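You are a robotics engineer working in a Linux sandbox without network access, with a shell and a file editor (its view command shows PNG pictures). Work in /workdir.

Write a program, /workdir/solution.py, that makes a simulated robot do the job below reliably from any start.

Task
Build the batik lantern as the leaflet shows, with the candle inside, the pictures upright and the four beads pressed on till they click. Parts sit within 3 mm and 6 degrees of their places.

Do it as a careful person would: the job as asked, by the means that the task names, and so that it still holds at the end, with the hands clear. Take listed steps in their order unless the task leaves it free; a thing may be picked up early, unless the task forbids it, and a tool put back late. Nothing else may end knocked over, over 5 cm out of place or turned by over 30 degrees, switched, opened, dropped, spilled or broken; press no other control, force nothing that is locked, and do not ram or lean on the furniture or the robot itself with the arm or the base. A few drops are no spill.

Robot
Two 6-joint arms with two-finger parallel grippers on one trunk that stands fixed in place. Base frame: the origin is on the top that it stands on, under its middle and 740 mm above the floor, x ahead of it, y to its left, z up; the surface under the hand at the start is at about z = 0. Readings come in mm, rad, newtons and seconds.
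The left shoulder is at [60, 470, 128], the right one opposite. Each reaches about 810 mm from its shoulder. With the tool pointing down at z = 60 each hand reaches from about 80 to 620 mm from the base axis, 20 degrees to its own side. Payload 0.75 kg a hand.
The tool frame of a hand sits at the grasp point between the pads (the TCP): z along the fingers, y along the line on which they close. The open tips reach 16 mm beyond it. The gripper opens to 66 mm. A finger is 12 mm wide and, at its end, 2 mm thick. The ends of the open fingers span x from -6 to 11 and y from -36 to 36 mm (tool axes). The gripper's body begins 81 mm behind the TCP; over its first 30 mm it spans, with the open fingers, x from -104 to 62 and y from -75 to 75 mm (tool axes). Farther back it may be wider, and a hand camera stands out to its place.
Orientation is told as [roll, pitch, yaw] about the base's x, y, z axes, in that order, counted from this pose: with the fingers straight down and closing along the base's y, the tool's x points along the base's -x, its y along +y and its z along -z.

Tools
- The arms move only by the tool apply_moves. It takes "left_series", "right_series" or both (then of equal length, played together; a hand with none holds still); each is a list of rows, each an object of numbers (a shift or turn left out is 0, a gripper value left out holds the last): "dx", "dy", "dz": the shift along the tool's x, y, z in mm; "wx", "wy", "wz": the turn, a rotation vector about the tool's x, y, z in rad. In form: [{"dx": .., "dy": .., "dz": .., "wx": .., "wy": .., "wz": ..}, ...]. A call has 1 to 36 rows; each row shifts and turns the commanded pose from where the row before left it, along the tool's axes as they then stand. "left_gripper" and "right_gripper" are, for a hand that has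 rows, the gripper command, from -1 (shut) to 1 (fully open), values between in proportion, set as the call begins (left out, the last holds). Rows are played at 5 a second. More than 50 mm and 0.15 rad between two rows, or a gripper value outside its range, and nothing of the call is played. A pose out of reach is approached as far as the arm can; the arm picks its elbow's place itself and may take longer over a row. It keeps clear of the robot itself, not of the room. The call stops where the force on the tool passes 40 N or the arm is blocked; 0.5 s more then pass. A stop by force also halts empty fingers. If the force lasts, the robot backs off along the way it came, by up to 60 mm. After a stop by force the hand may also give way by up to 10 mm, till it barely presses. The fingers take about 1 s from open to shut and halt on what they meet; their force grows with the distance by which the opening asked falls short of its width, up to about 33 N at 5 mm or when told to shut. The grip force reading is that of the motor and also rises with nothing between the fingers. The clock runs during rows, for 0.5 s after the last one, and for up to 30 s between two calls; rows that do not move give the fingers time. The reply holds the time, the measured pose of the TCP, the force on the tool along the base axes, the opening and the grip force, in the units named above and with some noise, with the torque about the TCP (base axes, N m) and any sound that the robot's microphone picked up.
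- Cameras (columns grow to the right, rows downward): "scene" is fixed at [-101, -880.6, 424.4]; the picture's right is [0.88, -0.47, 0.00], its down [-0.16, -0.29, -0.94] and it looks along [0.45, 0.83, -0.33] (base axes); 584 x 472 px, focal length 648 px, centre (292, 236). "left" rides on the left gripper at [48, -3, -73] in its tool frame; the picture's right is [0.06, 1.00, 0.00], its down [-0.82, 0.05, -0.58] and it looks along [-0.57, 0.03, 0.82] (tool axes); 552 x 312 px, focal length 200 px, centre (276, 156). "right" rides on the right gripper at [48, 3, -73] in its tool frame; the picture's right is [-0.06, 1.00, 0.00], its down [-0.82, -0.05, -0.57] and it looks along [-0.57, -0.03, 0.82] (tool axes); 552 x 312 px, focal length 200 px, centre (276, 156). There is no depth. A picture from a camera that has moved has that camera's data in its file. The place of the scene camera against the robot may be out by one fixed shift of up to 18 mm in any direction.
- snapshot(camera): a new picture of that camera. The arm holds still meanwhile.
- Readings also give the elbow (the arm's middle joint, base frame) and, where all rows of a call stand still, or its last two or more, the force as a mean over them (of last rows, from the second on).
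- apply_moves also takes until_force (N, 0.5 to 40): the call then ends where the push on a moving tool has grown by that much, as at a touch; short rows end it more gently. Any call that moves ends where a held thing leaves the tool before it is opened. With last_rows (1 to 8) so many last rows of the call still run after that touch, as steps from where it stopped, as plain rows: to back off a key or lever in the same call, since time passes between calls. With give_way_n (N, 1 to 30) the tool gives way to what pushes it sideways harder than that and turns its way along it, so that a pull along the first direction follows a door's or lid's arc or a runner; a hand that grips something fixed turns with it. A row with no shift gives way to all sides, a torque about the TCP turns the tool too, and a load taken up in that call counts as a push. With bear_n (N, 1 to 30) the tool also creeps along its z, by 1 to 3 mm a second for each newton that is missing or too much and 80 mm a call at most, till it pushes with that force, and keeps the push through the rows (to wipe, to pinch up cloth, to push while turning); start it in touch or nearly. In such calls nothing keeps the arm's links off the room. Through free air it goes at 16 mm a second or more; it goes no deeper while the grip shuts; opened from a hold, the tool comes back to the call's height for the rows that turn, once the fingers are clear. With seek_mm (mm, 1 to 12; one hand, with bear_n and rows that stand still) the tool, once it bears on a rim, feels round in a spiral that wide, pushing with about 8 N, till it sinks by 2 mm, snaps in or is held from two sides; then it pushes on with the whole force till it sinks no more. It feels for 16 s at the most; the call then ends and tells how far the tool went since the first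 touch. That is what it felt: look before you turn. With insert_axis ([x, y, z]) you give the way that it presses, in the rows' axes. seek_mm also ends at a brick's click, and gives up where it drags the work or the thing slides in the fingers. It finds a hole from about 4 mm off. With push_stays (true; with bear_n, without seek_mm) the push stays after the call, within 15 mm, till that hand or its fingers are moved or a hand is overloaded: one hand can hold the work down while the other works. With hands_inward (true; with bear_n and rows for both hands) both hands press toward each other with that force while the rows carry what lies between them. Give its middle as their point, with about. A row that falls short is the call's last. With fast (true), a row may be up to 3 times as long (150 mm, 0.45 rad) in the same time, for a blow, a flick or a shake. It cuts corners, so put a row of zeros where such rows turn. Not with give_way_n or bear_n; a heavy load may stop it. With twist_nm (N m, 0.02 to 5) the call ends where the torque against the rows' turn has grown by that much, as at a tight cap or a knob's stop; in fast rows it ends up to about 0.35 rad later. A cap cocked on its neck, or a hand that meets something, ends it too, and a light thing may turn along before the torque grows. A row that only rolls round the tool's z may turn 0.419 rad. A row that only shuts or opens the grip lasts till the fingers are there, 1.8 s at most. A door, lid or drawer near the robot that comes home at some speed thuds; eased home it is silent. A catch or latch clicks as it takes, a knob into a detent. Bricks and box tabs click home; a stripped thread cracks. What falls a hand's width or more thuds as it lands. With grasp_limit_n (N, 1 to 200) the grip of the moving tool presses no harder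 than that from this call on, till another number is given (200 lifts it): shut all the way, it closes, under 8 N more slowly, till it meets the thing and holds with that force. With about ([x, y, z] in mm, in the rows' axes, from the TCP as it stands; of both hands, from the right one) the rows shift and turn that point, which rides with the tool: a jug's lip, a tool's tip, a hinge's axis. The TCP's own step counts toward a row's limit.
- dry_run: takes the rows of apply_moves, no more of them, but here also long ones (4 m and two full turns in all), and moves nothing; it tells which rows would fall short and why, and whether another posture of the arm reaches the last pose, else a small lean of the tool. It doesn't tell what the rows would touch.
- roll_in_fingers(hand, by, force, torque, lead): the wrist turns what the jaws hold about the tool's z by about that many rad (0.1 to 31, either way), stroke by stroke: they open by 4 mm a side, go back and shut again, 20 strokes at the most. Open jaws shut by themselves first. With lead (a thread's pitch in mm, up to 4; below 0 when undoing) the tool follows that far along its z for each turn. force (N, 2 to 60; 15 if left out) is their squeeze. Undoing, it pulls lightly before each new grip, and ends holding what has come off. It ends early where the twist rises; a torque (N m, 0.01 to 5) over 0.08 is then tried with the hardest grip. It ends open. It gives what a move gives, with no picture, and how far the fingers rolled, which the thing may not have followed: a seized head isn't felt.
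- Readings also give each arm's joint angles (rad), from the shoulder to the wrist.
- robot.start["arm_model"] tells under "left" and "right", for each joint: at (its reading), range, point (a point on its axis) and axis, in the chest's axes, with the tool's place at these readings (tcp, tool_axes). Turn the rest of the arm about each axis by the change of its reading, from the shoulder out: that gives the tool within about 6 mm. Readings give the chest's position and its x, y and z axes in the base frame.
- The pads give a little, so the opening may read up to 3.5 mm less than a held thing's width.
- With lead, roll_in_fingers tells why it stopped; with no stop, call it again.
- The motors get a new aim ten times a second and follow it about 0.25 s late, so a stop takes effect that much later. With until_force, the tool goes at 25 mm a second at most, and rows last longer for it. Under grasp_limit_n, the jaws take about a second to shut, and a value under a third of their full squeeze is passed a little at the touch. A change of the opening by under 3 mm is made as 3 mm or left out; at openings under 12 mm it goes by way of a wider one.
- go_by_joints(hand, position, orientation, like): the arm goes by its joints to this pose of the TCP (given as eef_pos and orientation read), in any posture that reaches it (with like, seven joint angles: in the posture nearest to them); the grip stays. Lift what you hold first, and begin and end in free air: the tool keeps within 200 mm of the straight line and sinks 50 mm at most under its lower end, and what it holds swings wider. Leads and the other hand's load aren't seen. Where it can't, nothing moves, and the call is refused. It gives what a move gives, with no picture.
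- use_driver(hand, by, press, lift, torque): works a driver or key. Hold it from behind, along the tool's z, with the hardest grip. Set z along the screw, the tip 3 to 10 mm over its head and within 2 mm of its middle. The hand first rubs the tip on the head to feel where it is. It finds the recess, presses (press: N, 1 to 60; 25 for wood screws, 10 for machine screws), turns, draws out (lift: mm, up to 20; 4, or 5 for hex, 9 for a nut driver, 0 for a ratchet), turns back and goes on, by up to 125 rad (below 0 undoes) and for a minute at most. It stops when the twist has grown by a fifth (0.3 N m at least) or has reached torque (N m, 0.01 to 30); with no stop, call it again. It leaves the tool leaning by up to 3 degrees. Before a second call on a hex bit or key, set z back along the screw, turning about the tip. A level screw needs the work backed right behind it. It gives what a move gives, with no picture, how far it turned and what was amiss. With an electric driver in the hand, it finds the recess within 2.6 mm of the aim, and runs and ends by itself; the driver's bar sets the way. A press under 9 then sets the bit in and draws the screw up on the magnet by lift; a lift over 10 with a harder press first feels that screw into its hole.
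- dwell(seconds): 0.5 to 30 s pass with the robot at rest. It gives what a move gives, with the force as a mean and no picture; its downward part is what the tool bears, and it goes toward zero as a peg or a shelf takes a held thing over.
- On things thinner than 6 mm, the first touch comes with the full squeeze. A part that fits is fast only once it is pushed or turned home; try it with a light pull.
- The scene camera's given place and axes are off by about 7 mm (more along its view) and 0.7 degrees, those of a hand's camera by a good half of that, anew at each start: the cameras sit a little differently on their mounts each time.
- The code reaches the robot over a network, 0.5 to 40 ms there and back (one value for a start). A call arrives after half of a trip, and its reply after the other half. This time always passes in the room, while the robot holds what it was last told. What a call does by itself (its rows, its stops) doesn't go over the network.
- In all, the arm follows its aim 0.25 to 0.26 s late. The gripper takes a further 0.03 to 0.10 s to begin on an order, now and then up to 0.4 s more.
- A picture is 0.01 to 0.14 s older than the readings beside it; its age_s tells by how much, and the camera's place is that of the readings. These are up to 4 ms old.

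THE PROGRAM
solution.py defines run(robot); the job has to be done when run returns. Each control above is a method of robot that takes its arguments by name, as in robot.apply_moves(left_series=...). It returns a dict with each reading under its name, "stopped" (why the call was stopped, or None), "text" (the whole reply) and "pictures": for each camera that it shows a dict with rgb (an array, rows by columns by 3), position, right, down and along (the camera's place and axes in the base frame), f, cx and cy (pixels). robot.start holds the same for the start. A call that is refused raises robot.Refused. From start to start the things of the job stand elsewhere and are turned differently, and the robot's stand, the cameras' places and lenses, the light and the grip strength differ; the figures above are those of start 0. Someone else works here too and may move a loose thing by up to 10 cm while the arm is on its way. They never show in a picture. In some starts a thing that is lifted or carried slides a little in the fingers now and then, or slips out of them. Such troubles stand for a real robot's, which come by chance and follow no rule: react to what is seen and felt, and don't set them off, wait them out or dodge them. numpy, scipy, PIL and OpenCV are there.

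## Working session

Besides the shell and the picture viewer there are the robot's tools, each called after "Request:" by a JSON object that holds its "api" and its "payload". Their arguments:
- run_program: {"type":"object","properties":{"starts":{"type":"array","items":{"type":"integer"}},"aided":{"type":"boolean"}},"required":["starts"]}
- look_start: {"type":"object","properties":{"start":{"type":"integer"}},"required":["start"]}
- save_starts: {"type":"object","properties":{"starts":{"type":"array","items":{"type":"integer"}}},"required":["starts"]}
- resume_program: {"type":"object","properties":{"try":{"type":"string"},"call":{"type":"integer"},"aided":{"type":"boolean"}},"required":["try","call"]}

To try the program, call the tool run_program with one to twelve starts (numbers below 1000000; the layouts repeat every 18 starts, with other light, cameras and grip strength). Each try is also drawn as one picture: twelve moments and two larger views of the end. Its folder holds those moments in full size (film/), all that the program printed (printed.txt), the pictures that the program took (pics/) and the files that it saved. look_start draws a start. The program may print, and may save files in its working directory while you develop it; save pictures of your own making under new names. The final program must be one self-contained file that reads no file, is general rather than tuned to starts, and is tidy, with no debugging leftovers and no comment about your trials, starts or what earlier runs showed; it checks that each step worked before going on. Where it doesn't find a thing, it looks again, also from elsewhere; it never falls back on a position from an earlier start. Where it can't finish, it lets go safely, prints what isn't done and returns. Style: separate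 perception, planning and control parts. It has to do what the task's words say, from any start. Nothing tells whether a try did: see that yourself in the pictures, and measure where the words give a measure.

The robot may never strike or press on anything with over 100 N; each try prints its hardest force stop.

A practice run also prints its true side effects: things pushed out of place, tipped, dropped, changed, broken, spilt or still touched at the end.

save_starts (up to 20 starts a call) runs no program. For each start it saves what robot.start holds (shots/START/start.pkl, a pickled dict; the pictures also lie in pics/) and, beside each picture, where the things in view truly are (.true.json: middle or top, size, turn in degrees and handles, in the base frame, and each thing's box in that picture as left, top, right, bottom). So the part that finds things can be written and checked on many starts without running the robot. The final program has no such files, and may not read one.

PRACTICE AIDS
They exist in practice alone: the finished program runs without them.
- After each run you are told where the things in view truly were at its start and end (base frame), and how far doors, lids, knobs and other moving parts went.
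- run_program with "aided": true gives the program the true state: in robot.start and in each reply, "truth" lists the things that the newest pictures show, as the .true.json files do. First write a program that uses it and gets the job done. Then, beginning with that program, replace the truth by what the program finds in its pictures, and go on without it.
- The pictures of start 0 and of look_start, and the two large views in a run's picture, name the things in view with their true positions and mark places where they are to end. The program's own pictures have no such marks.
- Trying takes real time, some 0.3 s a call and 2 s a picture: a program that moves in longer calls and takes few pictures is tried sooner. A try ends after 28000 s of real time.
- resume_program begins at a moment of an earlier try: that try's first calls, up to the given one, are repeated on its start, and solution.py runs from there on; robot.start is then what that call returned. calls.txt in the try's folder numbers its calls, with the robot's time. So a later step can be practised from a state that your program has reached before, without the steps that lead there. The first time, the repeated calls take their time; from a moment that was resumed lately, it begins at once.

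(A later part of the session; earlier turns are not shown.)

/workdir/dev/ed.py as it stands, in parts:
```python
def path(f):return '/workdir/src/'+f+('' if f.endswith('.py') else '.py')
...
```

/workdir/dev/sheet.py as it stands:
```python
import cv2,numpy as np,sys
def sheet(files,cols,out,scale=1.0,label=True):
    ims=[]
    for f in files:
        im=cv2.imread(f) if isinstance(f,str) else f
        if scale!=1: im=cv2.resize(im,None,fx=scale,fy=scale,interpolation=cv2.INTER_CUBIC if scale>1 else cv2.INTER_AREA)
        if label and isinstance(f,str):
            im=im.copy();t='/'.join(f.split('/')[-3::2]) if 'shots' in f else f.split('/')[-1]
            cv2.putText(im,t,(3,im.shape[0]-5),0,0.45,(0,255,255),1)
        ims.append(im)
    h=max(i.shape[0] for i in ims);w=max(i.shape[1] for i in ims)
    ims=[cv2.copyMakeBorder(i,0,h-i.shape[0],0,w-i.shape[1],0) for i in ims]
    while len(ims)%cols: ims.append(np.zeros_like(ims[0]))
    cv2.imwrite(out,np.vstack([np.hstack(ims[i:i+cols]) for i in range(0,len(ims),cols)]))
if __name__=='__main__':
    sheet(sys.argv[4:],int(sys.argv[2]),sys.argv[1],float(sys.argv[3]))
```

View /workdir/v/mids_053.png

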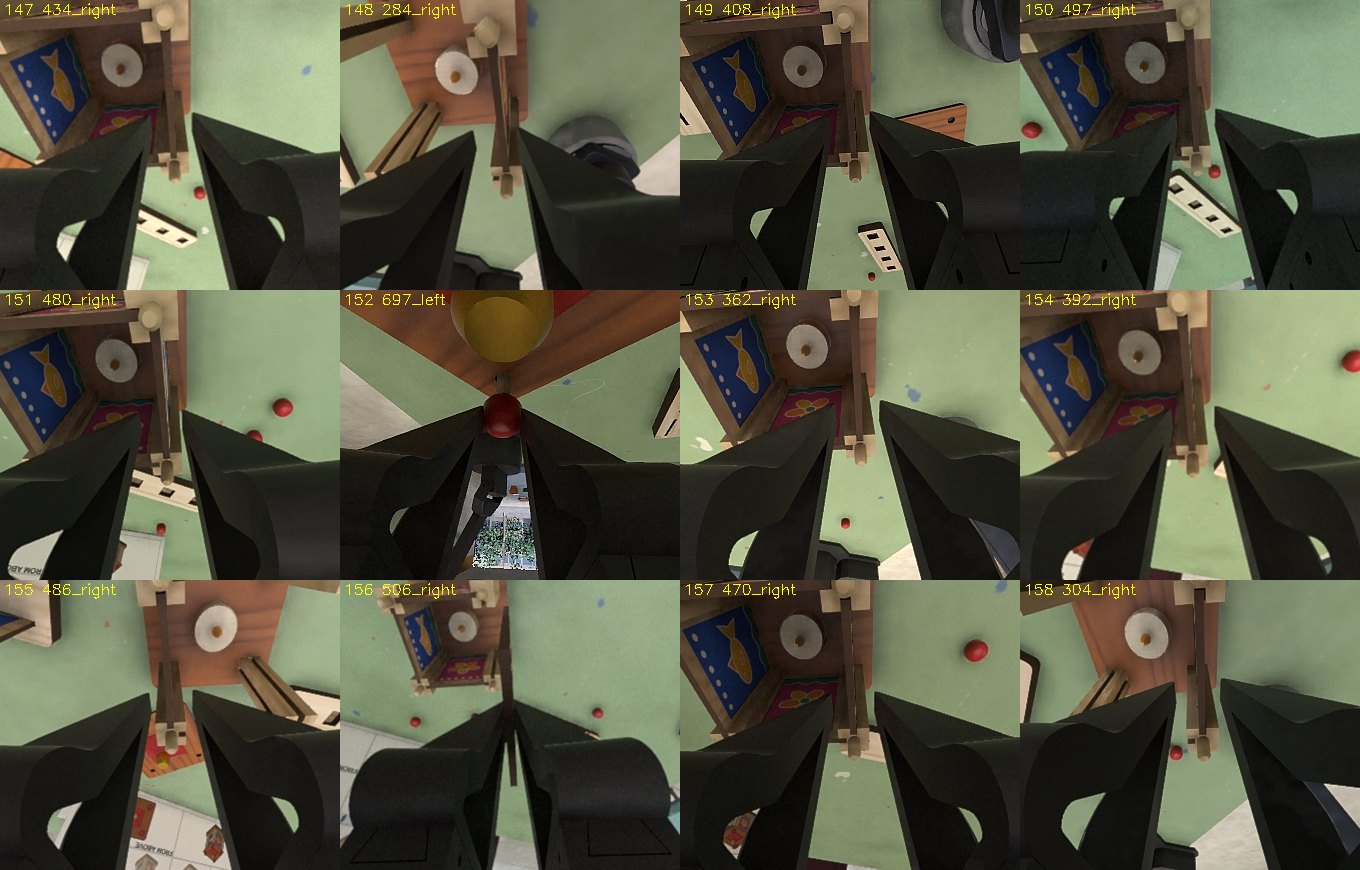

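View /workdir/v/e158.png

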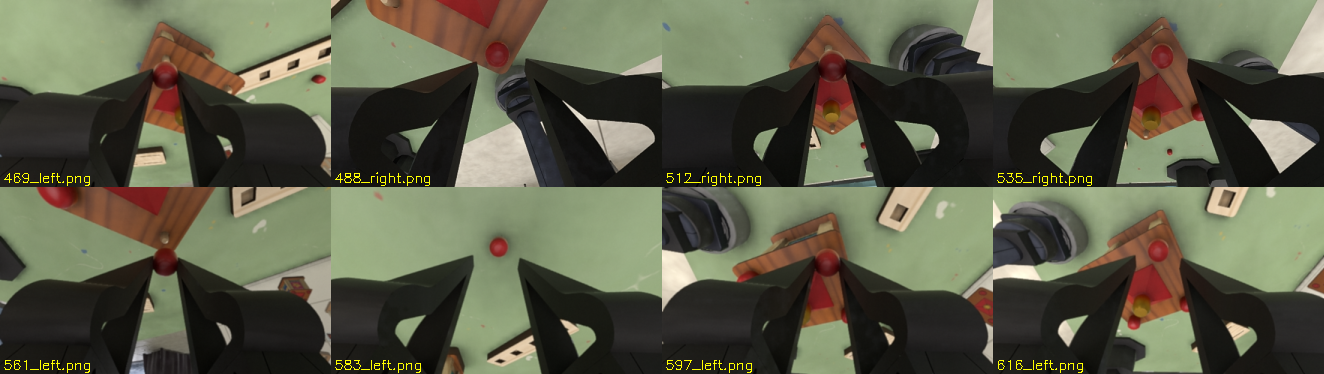

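```bash
cd /workdir; python dev/sheet.py v/e152.png 4 0.5 $(ls runs/053_start152/pics/*.png | sort -t/ -k4 -n | awk -F/ '{split($4,a,"_"); if (a[1]>480 && a[1]<610) print}' | awk 'NR%5==1' | head -4); cmp solution.py dev/solution_053.py && echo same
```

```text
same
```

View /workdir/v/e152.png

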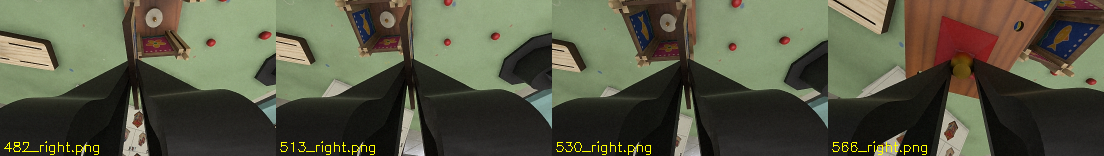

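Request:
{"api": "run_program", "payload": {"starts": [159,160,161,162,163,164,165,166,167,168,169,170]}}

```text
start 159: the program ran to its end; ended at 957 s after 579 calls; force stops 0; side effects: none; picture: runs/054_start159/film.png
truly, at the start (base frame, mm): lantern base middle [303.0, 29.0, 9.0], turned -122.0 degrees; battery candle middle [452.0, 382.0, 25.0], turned 18.0 degrees; grooved post middle [322.0, 340.0, 72.0], turned -89.0 degrees; grooved post middle [323.0, 285.0, 72.0], turned 1.0 degrees; grooved post middle [324.0, 230.0, 72.0], turned -89.0 degrees; grooved post middle [326.0, 175.0, 72.0], turned -179.0 degrees; flower pane middle [354.0, -288.0, 58.0], turned -64.0 degrees; flower pane middle [446.0, -355.0, 58.0], turned -64.0 degrees; fish pane middle [397.0, -379.0, 58.0], turned -64.0 degrees; fish pane middle [402.0, -265.0, 58.0], turned -64.0 degrees; lantern roof middle [103.0, -127.0, 22.0], turned 174.0 degrees; corner bead middle [73.0, 13.0, 9.0], turned 21.0 degrees; corner bead middle [389.0, 332.0, 9.0], turned 124.0 degrees; corner bead middle [493.0, 164.0, 9.0], turned -43.0 degrees; corner bead middle [149.0, 286.0, 9.0], turned 141.0 degrees; post rack middle [324.0, 257.0, 8.0], turned -89.0 degrees
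truly, at the end (base frame, mm): lantern base middle [219.0, -44.0, 9.0], turned -150.0 degrees; grooved post middle [234.0, 13.0, 72.0], turned -150.0 degrees; grooved post middle [204.0, -102.0, 72.0], turned 30.0 degrees; grooved post middle [161.0, -29.0, 72.0], turned -60.0 degrees; grooved post middle [276.0, -60.0, 72.0], turned 120.0 degrees; flower pane middle [183.0, -66.0, 70.0], turned 120.0 degrees; fish pane middle [240.0, -81.0, 70.0], turned 30.0 degrees; lantern roof middle [219.0, -44.0, 145.0], turned -150.0 degrees; corner bead middle [204.0, -102.0, 138.0], turned 149.0 degrees; corner bead middle [161.0, -29.0, 138.0], turned 87.0 degrees; corner bead middle [276.0, -60.0, 138.0], turned -67.0 degrees; corner bead middle [234.0, 13.0, 138.0], turned 125.0 degrees; pane rack middle [398.0, -322.0, 12.0], turned -65.0 degrees; post rack middle [324.0, 257.0, 8.0], turned -88.0 degrees
The lantern is built.

start 160: the program ran to its end; ended at 1121 s after 686 calls; force stops 0; side effects: none; picture: runs/054_start160/film.png
truly, at the start (base frame, mm): lantern base middle [221.0, -244.0, 9.0], turned -26.0 degrees; battery candle middle [144.0, 239.0, 25.0], turned -103.0 degrees; grooved post middle [438.0, 253.0, 72.0], turned -89.0 degrees; grooved post middle [439.0, 198.0, 72.0], turned 1.0 degrees; grooved post middle [439.0, 143.0, 72.0], turned -89.0 degrees; grooved post middle [440.0, 88.0, 72.0], turned -179.0 degrees; flower pane middle [415.0, -315.0, 58.0], turned -105.0 degrees; flower pane middle [441.0, -426.0, 58.0], turned -105.0 degrees; fish pane middle [389.0, -412.0, 58.0], turned -105.0 degrees; fish pane middle [467.0, -329.0, 58.0], turned -105.0 degrees; lantern roof middle [344.0, -19.0,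 22.0], turned -83.0 degrees; corner bead middle [287.0, 196.0, 9.0], turned 173.0 degrees; corner bead middle [105.0, -1.0, 9.0], turned 128.0 degrees; corner bead middle [224.0, 188.0, 9.0], turned 3.0 degrees; corner bead middle [428.0, -114.0, 9.0], turned 163.0 degrees; pane rack middle [428.0, -371.0, 12.0], turned -105.0 degrees
truly, at the end (base frame, mm): lantern base middle [181.0, -35.0, 9.0], turned -60.0 degrees; grooved post middle [197.0, 22.0, 72.0], turned -150.0 degrees; grooved post middle [166.0, -92.0, 72.0], turned 30.0 degrees; grooved post middle [123.0, -20.0, 72.0], turned -60.0 degrees; fish pane middle [160.0, 1.0, 70.0], turned -151.0 degrees; lantern roof middle [182.0, -35.0, 145.0], turned -60.0 degrees; corner bead middle [123.0, -20.0, 138.0], turned 162.0 degrees; corner bead middle [239.0, -51.0, 138.0], turned 160.0 degrees; corner bead middle [196.0, 22.0, 138.0], turned -42.0 degrees; corner bead middle [166.0, -92.0, 138.0], turned -174.0 degrees; pane rack middle [427.0, -371.0, 12.0], turned -105.0 degrees; post rack middle [438.0, 172.0, 8.0], turned -89.0 degrees
Trouble: the bead is not where it was.
The lantern is built.

start 161: the program ran to its end; ended at 1046 s after 639 calls; force stops 0; side effects: none; picture: runs/054_start161/film.png
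truly, at the start (base frame, mm): lantern base middle [140.0, 95.0, 9.0], turned -81.0 degrees; battery candle middle [218.0, 425.0, 25.0], turned -149.0 degrees; grooved post middle [342.0, 475.0, 72.0], turned -78.0 degrees; grooved post middle [354.0, 421.0, 72.0], turned 12.0 degrees; grooved post middle [366.0, 368.0, 72.0], turned -78.0 degrees; grooved post middle [378.0, 314.0, 72.0], turned -168.0 degrees; flower pane middle [344.0, -121.0, 58.0], turned -87.0 degrees; flower pane middle [402.0, -219.0, 58.0], turned -87.0 degrees; fish pane middle [348.0, -221.0, 58.0], turned -87.0 degrees; fish pane middle [398.0, -119.0, 58.0], turned -87.0 degrees; lantern roof middle [210.0, -104.0, 22.0], turned 155.0 degrees; corner bead middle [196.0, 307.0, 9.0], turned -26.0 degrees; corner bead middle [353.0, 41.0, 9.0], turned -154.0 degrees; corner bead middle [304.0, 158.0, 9.0], turned -132.0 degrees; corner bead middle [303.0, 4.0, 9.0], turned -160.0 degrees; pane rack middle [373.0, -170.0, 12.0], turned -87.0 degrees
truly, at the end (base frame, mm): lantern base middle [174.0, -46.0, 9.0], turned -76.0 degrees; grooved post middle [123.0, -16.0, 72.0], turned -76.0 degrees; grooved post middle [204.0, 5.0, 72.0], turned -165.0 degrees; grooved post middle [225.0, -77.0, 72.0], turned 104.0 degrees; flower pane middle [164.0, -5.0, 70.0], turned -165.0 degrees; lantern roof middle [174.0, -46.0, 145.0], turned 104.0 degrees; corner bead middle [123.0, -16.0, 138.0], turned -31.0 degrees; corner bead middle [225.0, -76.0, 138.0], turned -134.0 degrees; corner bead middle [204.0, 5.0, 138.0], turned -176.0 degrees; corner bead middle [144.0, -97.0, 138.0], turned -97.0 degrees; post rack middle [360.0, 394.0, 8.0], turned -78.0 degrees; pane rack middle [374.0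, -171.0, 12.0], turned -88.0 degrees
Trouble: the roof slipped out of the fingers.
The lantern is built.

start 162: the program ran to its end; ended at 1041 s after 654 calls; force stops 0; side effects: none; picture: runs/054_start162/film.png
truly, at the start (base frame, mm): lantern base middle [411.0, 47.0, 9.0], turned -91.0 degrees; battery candle middle [200.0, 1.0, 25.0], turned -45.0 degrees; grooved post middle [337.0, 320.0, 72.0], turned -89.0 degrees; grooved post middle [338.0, 265.0, 72.0], turned 1.0 degrees; grooved post middle [339.0, 210.0, 72.0], turned -89.0 degrees; grooved post middle [340.0, 155.0, 72.0], turned -179.0 degrees; flower pane middle [339.0, -341.0, 58.0], turned -100.0 degrees; flower pane middle [376.0, -448.0, 58.0], turned -100.0 degrees; fish pane middle [323.0, -440.0, 58.0], turned -100.0 degrees; fish pane middle [393.0, -350.0, 58.0], turned -100.0 degrees; lantern roof middle [308.0, -164.0, 22.0], turned -61.0 degrees; corner bead middle [128.0, 146.0, 9.0], turned 14.0 degrees; corner bead middle [406.0, 209.0, 9.0], turned 6.0 degrees; corner bead middle [231.0, 170.0, 9.0], turned 73.0 degrees; corner bead middle [63.0, 328.0, 9.0], turned 114.0 degrees; pane rack middle [358.0, -395.0, 12.0], turned -100.0 degrees
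truly, at the end (base frame, mm): lantern base middle [181.0, -46.0, 9.0], turned -46.0 degrees; grooved post middle [183.0, 13.0, 72.0], turned -136.0 degrees; grooved post middle [241.0, -47.0, 72.0], turned 134.0 degrees; grooved post middle [122.0, -45.0, 72.0], turned -46.0 degrees; grooved post middle [180.0, -105.0, 72.0], turned 44.0 degrees; flower pane middle [151.0, -75.0, 70.0], turned -46.0 degrees; fish pane middle [210.0, -76.0, 70.0], turned -137.0 degrees; lantern roof middle [181.0, -46.0, 145.0], turned -46.0 degrees; corner bead middle [180.0, -105.0, 138.0], turned 41.0 degrees; corner bead middle [183.0, 13.0, 138.0], turned -70.0 degrees; corner bead middle [241.0, -47.0, 138.0], turned 111.0 degrees; corner bead middle [122.0, -45.0, 138.0], turned 65.0 degrees; pane rack middle [359.0, -395.0, 12.0], turned -99.0 degrees; post rack middle [337.0, 239.0, 8.0], turned -89.0 degrees
The lantern is built.

start 163: the program ran to its end; ended at 942 s after 586 calls; force stops 0; side effects: none; picture: runs/054_start163/film.png
truly, at the start (base frame, mm): lantern base middle [208.0, -10.0, 9.0], turned -175.0 degrees; battery candle middle [411.0, 285.0, 25.0], turned -9.0 degrees; grooved post middle [317.0, 269.0, 72.0], turned -88.0 degrees; grooved post middle [319.0, 214.0, 72.0], turned 2.0 degrees; grooved post middle [322.0, 159.0, 72.0], turned -88.0 degrees; grooved post middle [324.0, 104.0, 72.0], turned -178.0 degrees; flower pane middle [302.0, -249.0, 58.0], turned -105.0 degrees; flower pane middle [328.0, -360.0, 58.0], turned -105.0 degrees; fish pane middle [276.0, -346.0, 58.0], turned -105.0 degrees; fish pane middle [354.0, -263.0, 58.0], turned -105.0 degrees; lantern roof middle [106.0, -217.0, 22.0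], turned 79.0 degrees; corner bead middle [260.0, 94.0, 9.0], turned -150.0 degrees; corner bead middle [202.0, 286.0, 9.0], turned 179.0 degrees; corner bead middle [459.0, -36.0, 9.0], turned -70.0 degrees; corner bead middle [387.0, -97.0, 9.0], turned 166.0 degrees; post rack middle [321.0, 186.0, 8.0], turned -88.0 degrees
truly, at the end (base frame, mm): lantern base middle [176.0, -49.0, 9.0], turned -134.0 degrees; grooved post middle [116.0, -50.0, 72.0], turned -44.0 degrees; grooved post middle [174.0, 11.0, 72.0], turned -134.0 degrees; grooved post middle [235.0, -47.0, 72.0], turned 136.0 degrees; flower pane middle [205.0, -18.0, 70.0], turned -43.0 degrees; fish pane middle [146.0, -20.0, 70.0], turned -134.0 degrees; lantern roof middle [176.0, -49.0, 145.0], turned 46.0 degrees; corner bead middle [174.0, 10.0, 138.0], turned 118.0 degrees; corner bead middle [116.0, -50.0, 138.0], turned 97.0 degrees; corner bead middle [177.0, -107.0, 138.0], turned -4.0 degrees; corner bead middle [235.0, -47.0, 138.0], turned 161.0 degrees; pane rack middle [315.0, -304.0, 12.0], turned -105.0 degrees; post rack middle [321.0, 186.0, 8.0], turned -88.0 degrees
The lantern is built.

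start 164: the program ran to its end; ended at 1102 s after 710 calls; force stops 0; side effects: none; picture: runs/054_start164/film.png
truly, at the start (base frame, mm): lantern base middle [137.0, -17.0, 9.0], turned -5.0 degrees; battery candle middle [62.0, 114.0, 25.0], turned 145.0 degrees; grooved post middle [293.0, 454.0, 72.0], turned -78.0 degrees; grooved post middle [304.0, 400.0, 72.0], turned 12.0 degrees; grooved post middle [316.0, 346.0, 72.0], turned -78.0 degrees; grooved post middle [327.0, 293.0, 72.0], turned -168.0 degrees; flower pane middle [331.0, -247.0, 58.0], turned -93.0 degrees; flower pane middle [380.0, -350.0, 58.0], turned -93.0 degrees; fish pane middle [326.0, -347.0, 58.0], turned -93.0 degrees; fish pane middle [385.0, -250.0, 58.0], turned -93.0 degrees; lantern roof middle [340.0, -42.0, 22.0], turned -106.0 degrees; corner bead middle [271.0, 150.0, 9.0], turned 67.0 degrees; corner bead middle [343.0, 119.0, 9.0], turned -51.0 degrees; corner bead middle [138.0, 169.0, 9.0], turned -148.0 degrees; corner bead middle [234.0, 108.0, 9.0], turned -35.0 degrees; pane rack middle [356.0, -299.0, 12.0], turned -93.0 degrees
truly, at the end (base frame, mm): lantern base middle [180.0, -48.0, 9.0], turned -46.0 degrees; grooved post middle [181.0, 11.0, 72.0], turned -136.0 degrees; grooved post middle [239.0, -49.0, 72.0], turned 134.0 degrees; grooved post middle [120.0, -47.0, 72.0], turned -46.0 degrees; flower pane middle [210.0, -19.0, 70.0], turned -46.0 degrees; fish pane middle [151.0, -18.0, 70.0], turned -137.0 degrees; lantern roof middle [180.0, -48.0, 145.0], turned -136.0 degrees; corner bead middle [181.0, 11.0, 138.0], turned 55.0 degrees; corner bead middle [239.0, -49.0, 138.0], turned -27.0 degrees; corner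 bead middle [120.0, -47.0, 138.0], turned -97.0 degrees; corner bead middle [179.0, -107.0, 138.0], turned 29.0 degrees; post rack middle [309.0, 373.0, 8.0], turned -78.0 degrees; pane rack middle [356.0, -300.0, 12.0], turned -93.0 degrees
The lantern is built.

start 165: the program ran to its end; ended at 1156 s after 791 calls; force stops 0; side effects: none; picture: runs/054_start165/film.png
truly, at the start (base frame, mm): lantern base middle [87.0, -171.0, 9.0], turned -150.0 degrees; battery candle middle [134.0, 277.0, 25.0], turned -150.0 degrees; grooved post middle [401.0, 231.0, 72.0], turned -91.0 degrees; grooved post middle [400.0, 176.0, 72.0], turned -1.0 degrees; grooved post middle [399.0, 121.0, 72.0], turned -91.0 degrees; grooved post middle [398.0, 66.0, 72.0], turned 179.0 degrees; flower pane middle [459.0, -240.0, 58.0], turned -108.0 degrees; flower pane middle [480.0, -351.0, 58.0], turned -108.0 degrees; fish pane middle [429.0, -335.0, 58.0], turned -108.0 degrees; fish pane middle [510.0, -256.0, 58.0], turned -108.0 degrees; lantern roof middle [459.0, -78.0, 22.0], turned 179.0 degrees; corner bead middle [250.0, 73.0, 9.0], turned 98.0 degrees; corner bead middle [278.0, 156.0, 9.0], turned 50.0 degrees; corner bead middle [377.0, 388.0, 9.0], turned -159.0 degrees; corner bead middle [195.0, 401.0, 9.0], turned 75.0 degrees; post rack middle [400.0, 148.0, 8.0], turned -91.0 degrees
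truly, at the end (base frame, mm): lantern base middle [190.0, -44.0, 9.0], turned 137.0 degrees; grooved post middle [131.0, -46.0, 72.0], turned -43.0 degrees; grooved post middle [192.0, -103.0, 72.0], turned 47.0 degrees; grooved post middle [189.0, 15.0, 72.0], turned -133.0 degrees; grooved post middle [250.0, -42.0, 72.0], turned 137.0 degrees; flower pane middle [162.0, -75.0, 70.0], turned -43.0 degrees; fish pane middle [221.0, -73.0, 70.0], turned -133.0 degrees; lantern roof middle [190.0, -44.0, 145.0], turned 137.0 degrees; corner bead middle [192.0, -103.0, 138.0], turned 140.0 degrees; corner bead middle [131.0, -46.0, 138.0], turned -26.0 degrees; corner bead middle [189.0, 15.0, 138.0], turned 149.0 degrees; corner bead middle [250.0, -42.0, 138.0], turned 108.0 degrees; pane rack middle [471.0, -295.0, 12.0], turned -108.0 degrees; post rack middle [397.0, 150.0, 8.0], turned -91.0 degrees
The lantern is built.

start 166: the program ran to its end; ended at 1116 s after 675 calls; force stops 0; side effects: none; picture: runs/054_start166/film.png
truly, at the start (base frame, mm): lantern base middle [63.0, 141.0, 9.0], turned 72.0 degrees; battery candle middle [439.0, -34.0, 25.0], turned 31.0 degrees; grooved post middle [302.0, 185.0, 72.0], turned -75.0 degrees; grooved post middle [317.0, 132.0, 72.0], turned 15.0 degrees; grooved post middle [332.0, 79.0, 72.0], turned -75.0 degrees; grooved post middle [346.0, 26.0, 72.0], turned -165.0 degrees; flower pane middle [314.0, -345.0, 58.0], turned -88.0 degrees; flower pane middle [371.0, -444.0, 58.0], turned -88.0 degrees; fish pane middle [317.0, -445.0, 58.0], turned -88.0 degrees; fish pane middle [368.0, -344.0, 58.0], turned -88.0 degrees; lantern roof middle [310.0, -150.0, 22.0],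 turned -141.0 degrees; corner bead middle [446.0, 288.0, 9.0], turned 47.0 degrees; corner bead middle [321.0, 397.0, 9.0], turned -121.0 degrees; corner bead middle [454.0, 152.0, 9.0], turned 68.0 degrees; corner bead middle [377.0, -37.0, 9.0], turned 39.0 degrees; post rack middle [324.0, 105.0, 8.0], turned -75.0 degrees
truly, at the end (base frame, mm): lantern base middle [178.0, -36.0, 9.0], turned 120.0 degrees; grooved post middle [120.0, -21.0, 72.0], turned -60.0 degrees; grooved post middle [162.0, -93.0, 72.0], turned 29.0 degrees; grooved post middle [194.0, 21.0, 72.0], turned -150.0 degrees; grooved post middle [235.0, -52.0, 72.0], turned 120.0 degrees; flower pane middle [141.0, -57.0, 70.0], turned -61.0 degrees; fish pane middle [157.0, 0.0, 70.0], turned -151.0 degrees; fish pane middle [198.0, -73.0, 70.0], turned -151.0 degrees; lantern roof middle [178.0, -36.0, 145.0], turned -60.0 degrees; corner bead middle [235.0, -52.0, 138.0], turned 35.0 degrees; corner bead middle [194.0, 21.0, 138.0], turned 171.0 degrees; corner bead middle [120.0, -21.0, 138.0], turned -149.0 degrees; corner bead middle [162.0, -93.0, 138.0], turned 14.0 degrees; pane rack middle [343.0, -394.0, 12.0], turned -88.0 degrees; post rack middle [325.0, 103.0, 8.0], turned -75.0 degrees
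Trouble: the base is not where it was.
The lantern is built.

start 167: the program ran to its end; ended at 1055 s after 678 calls; force stops 0; side effects: none; picture: runs/054_start167/film.png
truly, at the start (base frame, mm): lantern base middle [376.0, 100.0, 9.0], turned -135.0 degrees; battery candle middle [397.0, -64.0, 25.0], turned 174.0 degrees; grooved post middle [330.0, 432.0, 72.0], turned -105.0 degrees; grooved post middle [317.0, 379.0, 72.0], turned -15.0 degrees; grooved post middle [303.0, 326.0, 72.0], turned -105.0 degrees; grooved post middle [289.0, 272.0, 72.0], turned 165.0 degrees; flower pane middle [266.0, -86.0, 58.0], turned -117.0 degrees; flower pane middle [268.0, -200.0, 58.0], turned -117.0 degrees; fish pane middle [220.0, -175.0, 58.0], turned -117.0 degrees; fish pane middle [314.0, -111.0, 58.0], turned -117.0 degrees; lantern roof middle [128.0, 128.0, 22.0], turned 160.0 degrees; corner bead middle [245.0, 513.0, 9.0], turned 9.0 degrees; corner bead middle [205.0, 318.0, 9.0], turned -14.0 degrees; corner bead middle [407.0, 473.0, 9.0], turned 117.0 degrees; corner bead middle [212.0, 369.0, 9.0], turned 85.0 degrees; post rack middle [310.0, 352.0, 8.0], turned -105.0 degrees
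truly, at the end (base frame, mm): lantern base middle [173.0, -53.0, 9.0], turned 60.0 degrees; grooved post middle [188.0, -111.0, 72.0], turned 60.0 degrees; grooved post middle [116.0, -68.0, 72.0], turned -30.0 degrees; grooved post middle [158.0, 4.0, 72.0], turned -120.0 degrees; flower pane middle [152.0, -89.0, 70.0], turned -30.0 degrees; fish pane middle [137.0, -32.0, 70.0], turned -121.0 degrees; lantern roof middle [173.0, -53.0, 145.0], turned 149.0 degrees; corner bead middle [231.0, -38.0, 138.0], turned 55.0 degrees; corner bead middle [159.0, 4.0, 138.0], turned -43.0 degrees; corner bead middle [116.0, -68.0, 138.0], turned 85.0 degrees; corner bead middle [188.0, -110.0, 138.0], turned -70.0 degrees; post rack middle [308.0, 353.0, 8.0], turned -104.0 degrees; pane rack middle [267.0, -144.0, 12.0], turned -117.0 degrees
The lantern is built.

start 168: the program ran to its end; ended at 1088 s after 674 calls; force stops 0; side effects: none; picture: runs/054_start168/film.png
truly, at the start (base frame, mm): lantern base middle [137.0, -111.0, 9.0], turned 60.0 degrees; battery candle middle [360.0, -160.0, 25.0], turned -93.0 degrees; grooved post middle [348.0, 259.0, 72.0], turned -103.0 degrees; grooved post middle [335.0, 206.0, 72.0], turned -13.0 degrees; grooved post middle [323.0, 152.0, 72.0], turned -103.0 degrees; grooved post middle [311.0, 98.0, 72.0], turned 167.0 degrees; flower pane middle [392.0, -298.0, 58.0], turned -106.0 degrees; flower pane middle [417.0, -409.0, 58.0], turned -106.0 degrees; fish pane middle [365.0, -394.0, 58.0], turned -106.0 degrees; fish pane middle [444.0, -312.0, 58.0], turned -106.0 degrees; lantern roof middle [230.0, -292.0, 22.0], turned -173.0 degrees; corner bead middle [214.0, 64.0,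 9.0], turned -38.0 degrees; corner bead middle [288.0, -83.0, 9.0], turned -143.0 degrees; corner bead middle [61.0, 262.0, 9.0], turned 35.0 degrees; corner bead middle [345.0, -111.0, 9.0], turned 71.0 degrees; leaflet middle [558.0, 39.0, 133.0], turned -99.0 degrees
truly, at the end (base frame, mm): lantern base middle [178.0, -43.0, 9.0], turned 44.0 degrees; grooved post middle [179.0, 16.0, 72.0], turned -136.0 degrees; grooved post middle [119.0, -42.0, 72.0], turned -46.0 degrees; grooved post middle [177.0, -102.0, 72.0], turned 44.0 degrees; flower pane middle [148.0, -72.0, 70.0], turned -46.0 degrees; lantern roof middle [178.0, -43.0, 145.0], turned -136.0 degrees; corner bead middle [179.0, 16.0, 138.0], turned -176.0 degrees; corner bead middle [237.0, -44.0, 138.0], turned -173.0 degrees; corner bead middle [119.0, -42.0, 138.0], turned -13.0 degrees; corner bead middle [177.0, -102.0, 138.0], turned 63.0 degrees; pane rack middle [407.0, -353.0, 12.0], turned -106.0 degrees; post rack middle [330.0, 179.0, 8.0], turned -103.0 degrees
Trouble: the bead is not where it was.
The lantern is built.

start 169: the program ran to its end; ended at 1046 s after 655 calls; force stops 0; side effects: none; picture: runs/054_start169/film.png
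truly, at the start (base frame, mm): lantern base middle [390.0, -173.0, 9.0], turned 32.0 degrees; battery candle middle [106.0, 279.0, 25.0], turned 4.0 degrees; grooved post middle [349.0, 200.0, 72.0], turned -92.0 degrees; grooved post middle [348.0, 145.0, 72.0], turned -2.0 degrees; grooved post middle [346.0, 90.0, 72.0], turned -92.0 degrees; grooved post middle [344.0, 35.0, 72.0], turned 178.0 degrees; flower pane middle [469.0, -334.0, 58.0], turned -116.0 degrees; flower pane middle [473.0, -448.0, 58.0], turned -116.0 degrees; fish pane middle [424.0, -424.0, 58.0], turned -116.0 degrees; fish pane middle [517.0, -358.0, 58.0], turned -116.0 degrees; lantern roof middle [140.0, -264.0, 22.0], turned -57.0 degrees; corner bead middle [206.0, 22.0, 9.0], turned -80.0 degrees; corner bead middle [151.0, 17.0, 9.0], turned -19.0 degrees; corner bead middle [467.0, 132.0, 9.0], turned 96.0 degrees; corner bead middle [261.0, 157.0, 9.0], turned -60.0 degrees; post rack middle [347.0, 118.0, 8.0], turned -92.0 degrees
truly, at the end (base frame, mm): lantern base middle [176.0, -36.0, 9.0], turned 29.0 degrees; grooved post middle [192.0, 21.0, 72.0], turned -151.0 degrees; grooved post middle [159.0, -93.0, 72.0], turned 29.0 degrees; grooved post middle [118.0, -19.0, 72.0], turned -61.0 degrees; flower pane middle [139.0, -56.0, 70.0], turned -61.0 degrees; fish pane middle [156.0, 1.0, 70.0], turned -152.0 degrees; lantern roof middle [175.0, -36.0, 145.0], turned -61.0 degrees; corner bead middle [159.0, -93.0, 138.0], turned -9.0 degrees; corner bead middle [118.0, -19.0, 138.0], turned 30.0 degrees; corner bead middle [192.0, 21.0, 138.0], turned -149.0 degrees; corner bead middle [233.0, -52.0, 138.0], turned -45.0 degrees; pane rack middle [469.0, -391.0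, 12.0], turned -116.0 degrees; post rack middle [347.0, 117.0, 8.0], turned -92.0 degrees
The lantern is built.

start 170: the program ran to its end; ended at 1040 s after 654 calls; force stops 0; side effects: none; picture: runs/054_start170/film.png
truly, at the start (base frame, mm): lantern base middle [291.0, -70.0, 9.0], turned 28.0 degrees; battery candle middle [464.0, 91.0, 25.0], turned 1.0 degrees; grooved post middle [334.0, 241.0, 72.0], turned -92.0 degrees; grooved post middle [332.0, 186.0, 72.0], turned -2.0 degrees; grooved post middle [330.0, 131.0, 72.0], turned -92.0 degrees; grooved post middle [328.0, 76.0, 72.0], turned 178.0 degrees; flower pane middle [388.0, -291.0, 58.0], turned -75.0 degrees; flower pane middle [466.0, -374.0, 58.0], turned -75.0 degrees; fish pane middle [414.0, -387.0, 58.0], turned -75.0 degrees; fish pane middle [441.0, -277.0, 58.0], turned -75.0 degrees; lantern roof middle [159.0, -310.0, 22.0], turned 47.0 degrees; corner bead middle [115.0, -36.0, 9.0], turned -93.0 degrees; corner bead middle [69.0, 262.0, 9.0], turned 162.0 degrees; corner bead middle [353.0, 334.0, 9.0], turned -98.0 degrees; corner bead middle [71.0, 83.0, 9.0], turned 82.0 degrees; post rack middle [331.0, 159.0, 8.0], turned -92.0 degrees
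truly, at the end (base frame, mm): lantern base middle [174.0, -30.0, 9.0], turned 31.0 degrees; grooved post middle [116.0, -15.0, 72.0], turned -59.0 degrees; grooved post middle [189.0, 27.0, 72.0], turned -149.0 degrees; grooved post middle [231.0, -45.0, 72.0], turned 121.0 degrees; fish pane middle [153.0, 6.0, 70.0], turned 30.0 degrees; lantern roof middle [173.0, -30.0, 145.0], turned 31.0 degrees; corner bead middle [116.0, -15.0, 138.0], turned -108.0 degrees; corner bead middle [189.0, 27.0, 138.0], turned 169.0 degrees; corner bead middle [231.0, -45.0, 138.0], turned -110.0 degrees; corner bead middle [159.0, -88.0, 138.0], turned 112.0 degrees; pane rack middle [427.0, -332.0, 12.0], turned -75.0 degrees; post rack middle [330.0, 160.0, 8.0], turned -92.0 degrees
The lantern is built.
```

```bash
cd /workdir; python - <<'PY'
import sys,glob,json,cv2,numpy as np
sys.path.insert(0,'/workdir/dev')
from sheet import sheet
ims=[]
for d in sorted(glob.glob('/workdir/runs/054_start*')):
    fs=sorted(glob.glob(d+'/pics/*.png'),key=lambda f:int(f.split('/')[-1].split('_')[0]))
    best=(0,None)
    for f in fs:
        p=np.array(json.load(open(f[:-3]+'json'))['position'])
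        if np.hypot(p[0]-190,p[1]+45)<110 and p[2]>180:
            im=cv2.imread(f)[:200,106:446].astype(float);b,g,r=im[...,0],im[...,1],im[...,2]
            blue=((b>1.8*r)&(b>1.4*g)&(b>50)).sum()
            if blue>1200:best=(blue,f)
    f=best[1]
    if f is None: print('none',d);continue
    im=cv2.imread(f)[:220,106:446].copy();cv2.putText(im,d[-3:]+' '+f.split('/')[-1][:-4],(3,210),0,0.5,(0,255,255),1);ims.append(im)
sheet(ims,4,'/workdir/v/mids_054.png')
PY
cmp solution.py dev/solution_053.py && cmp solution.py runs/054_start170/solution.py && echo "final file is the tried one"
```

```text
final file is the tried one
```

View /workdir/v/mids_054.png

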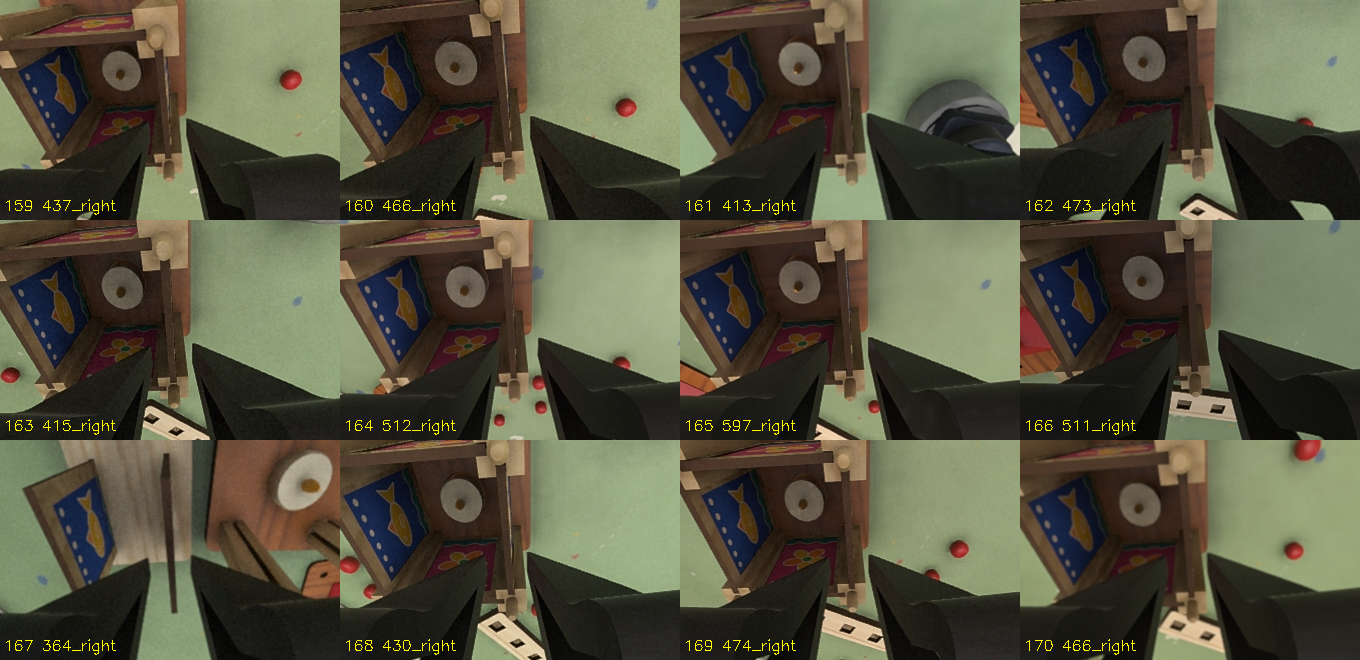

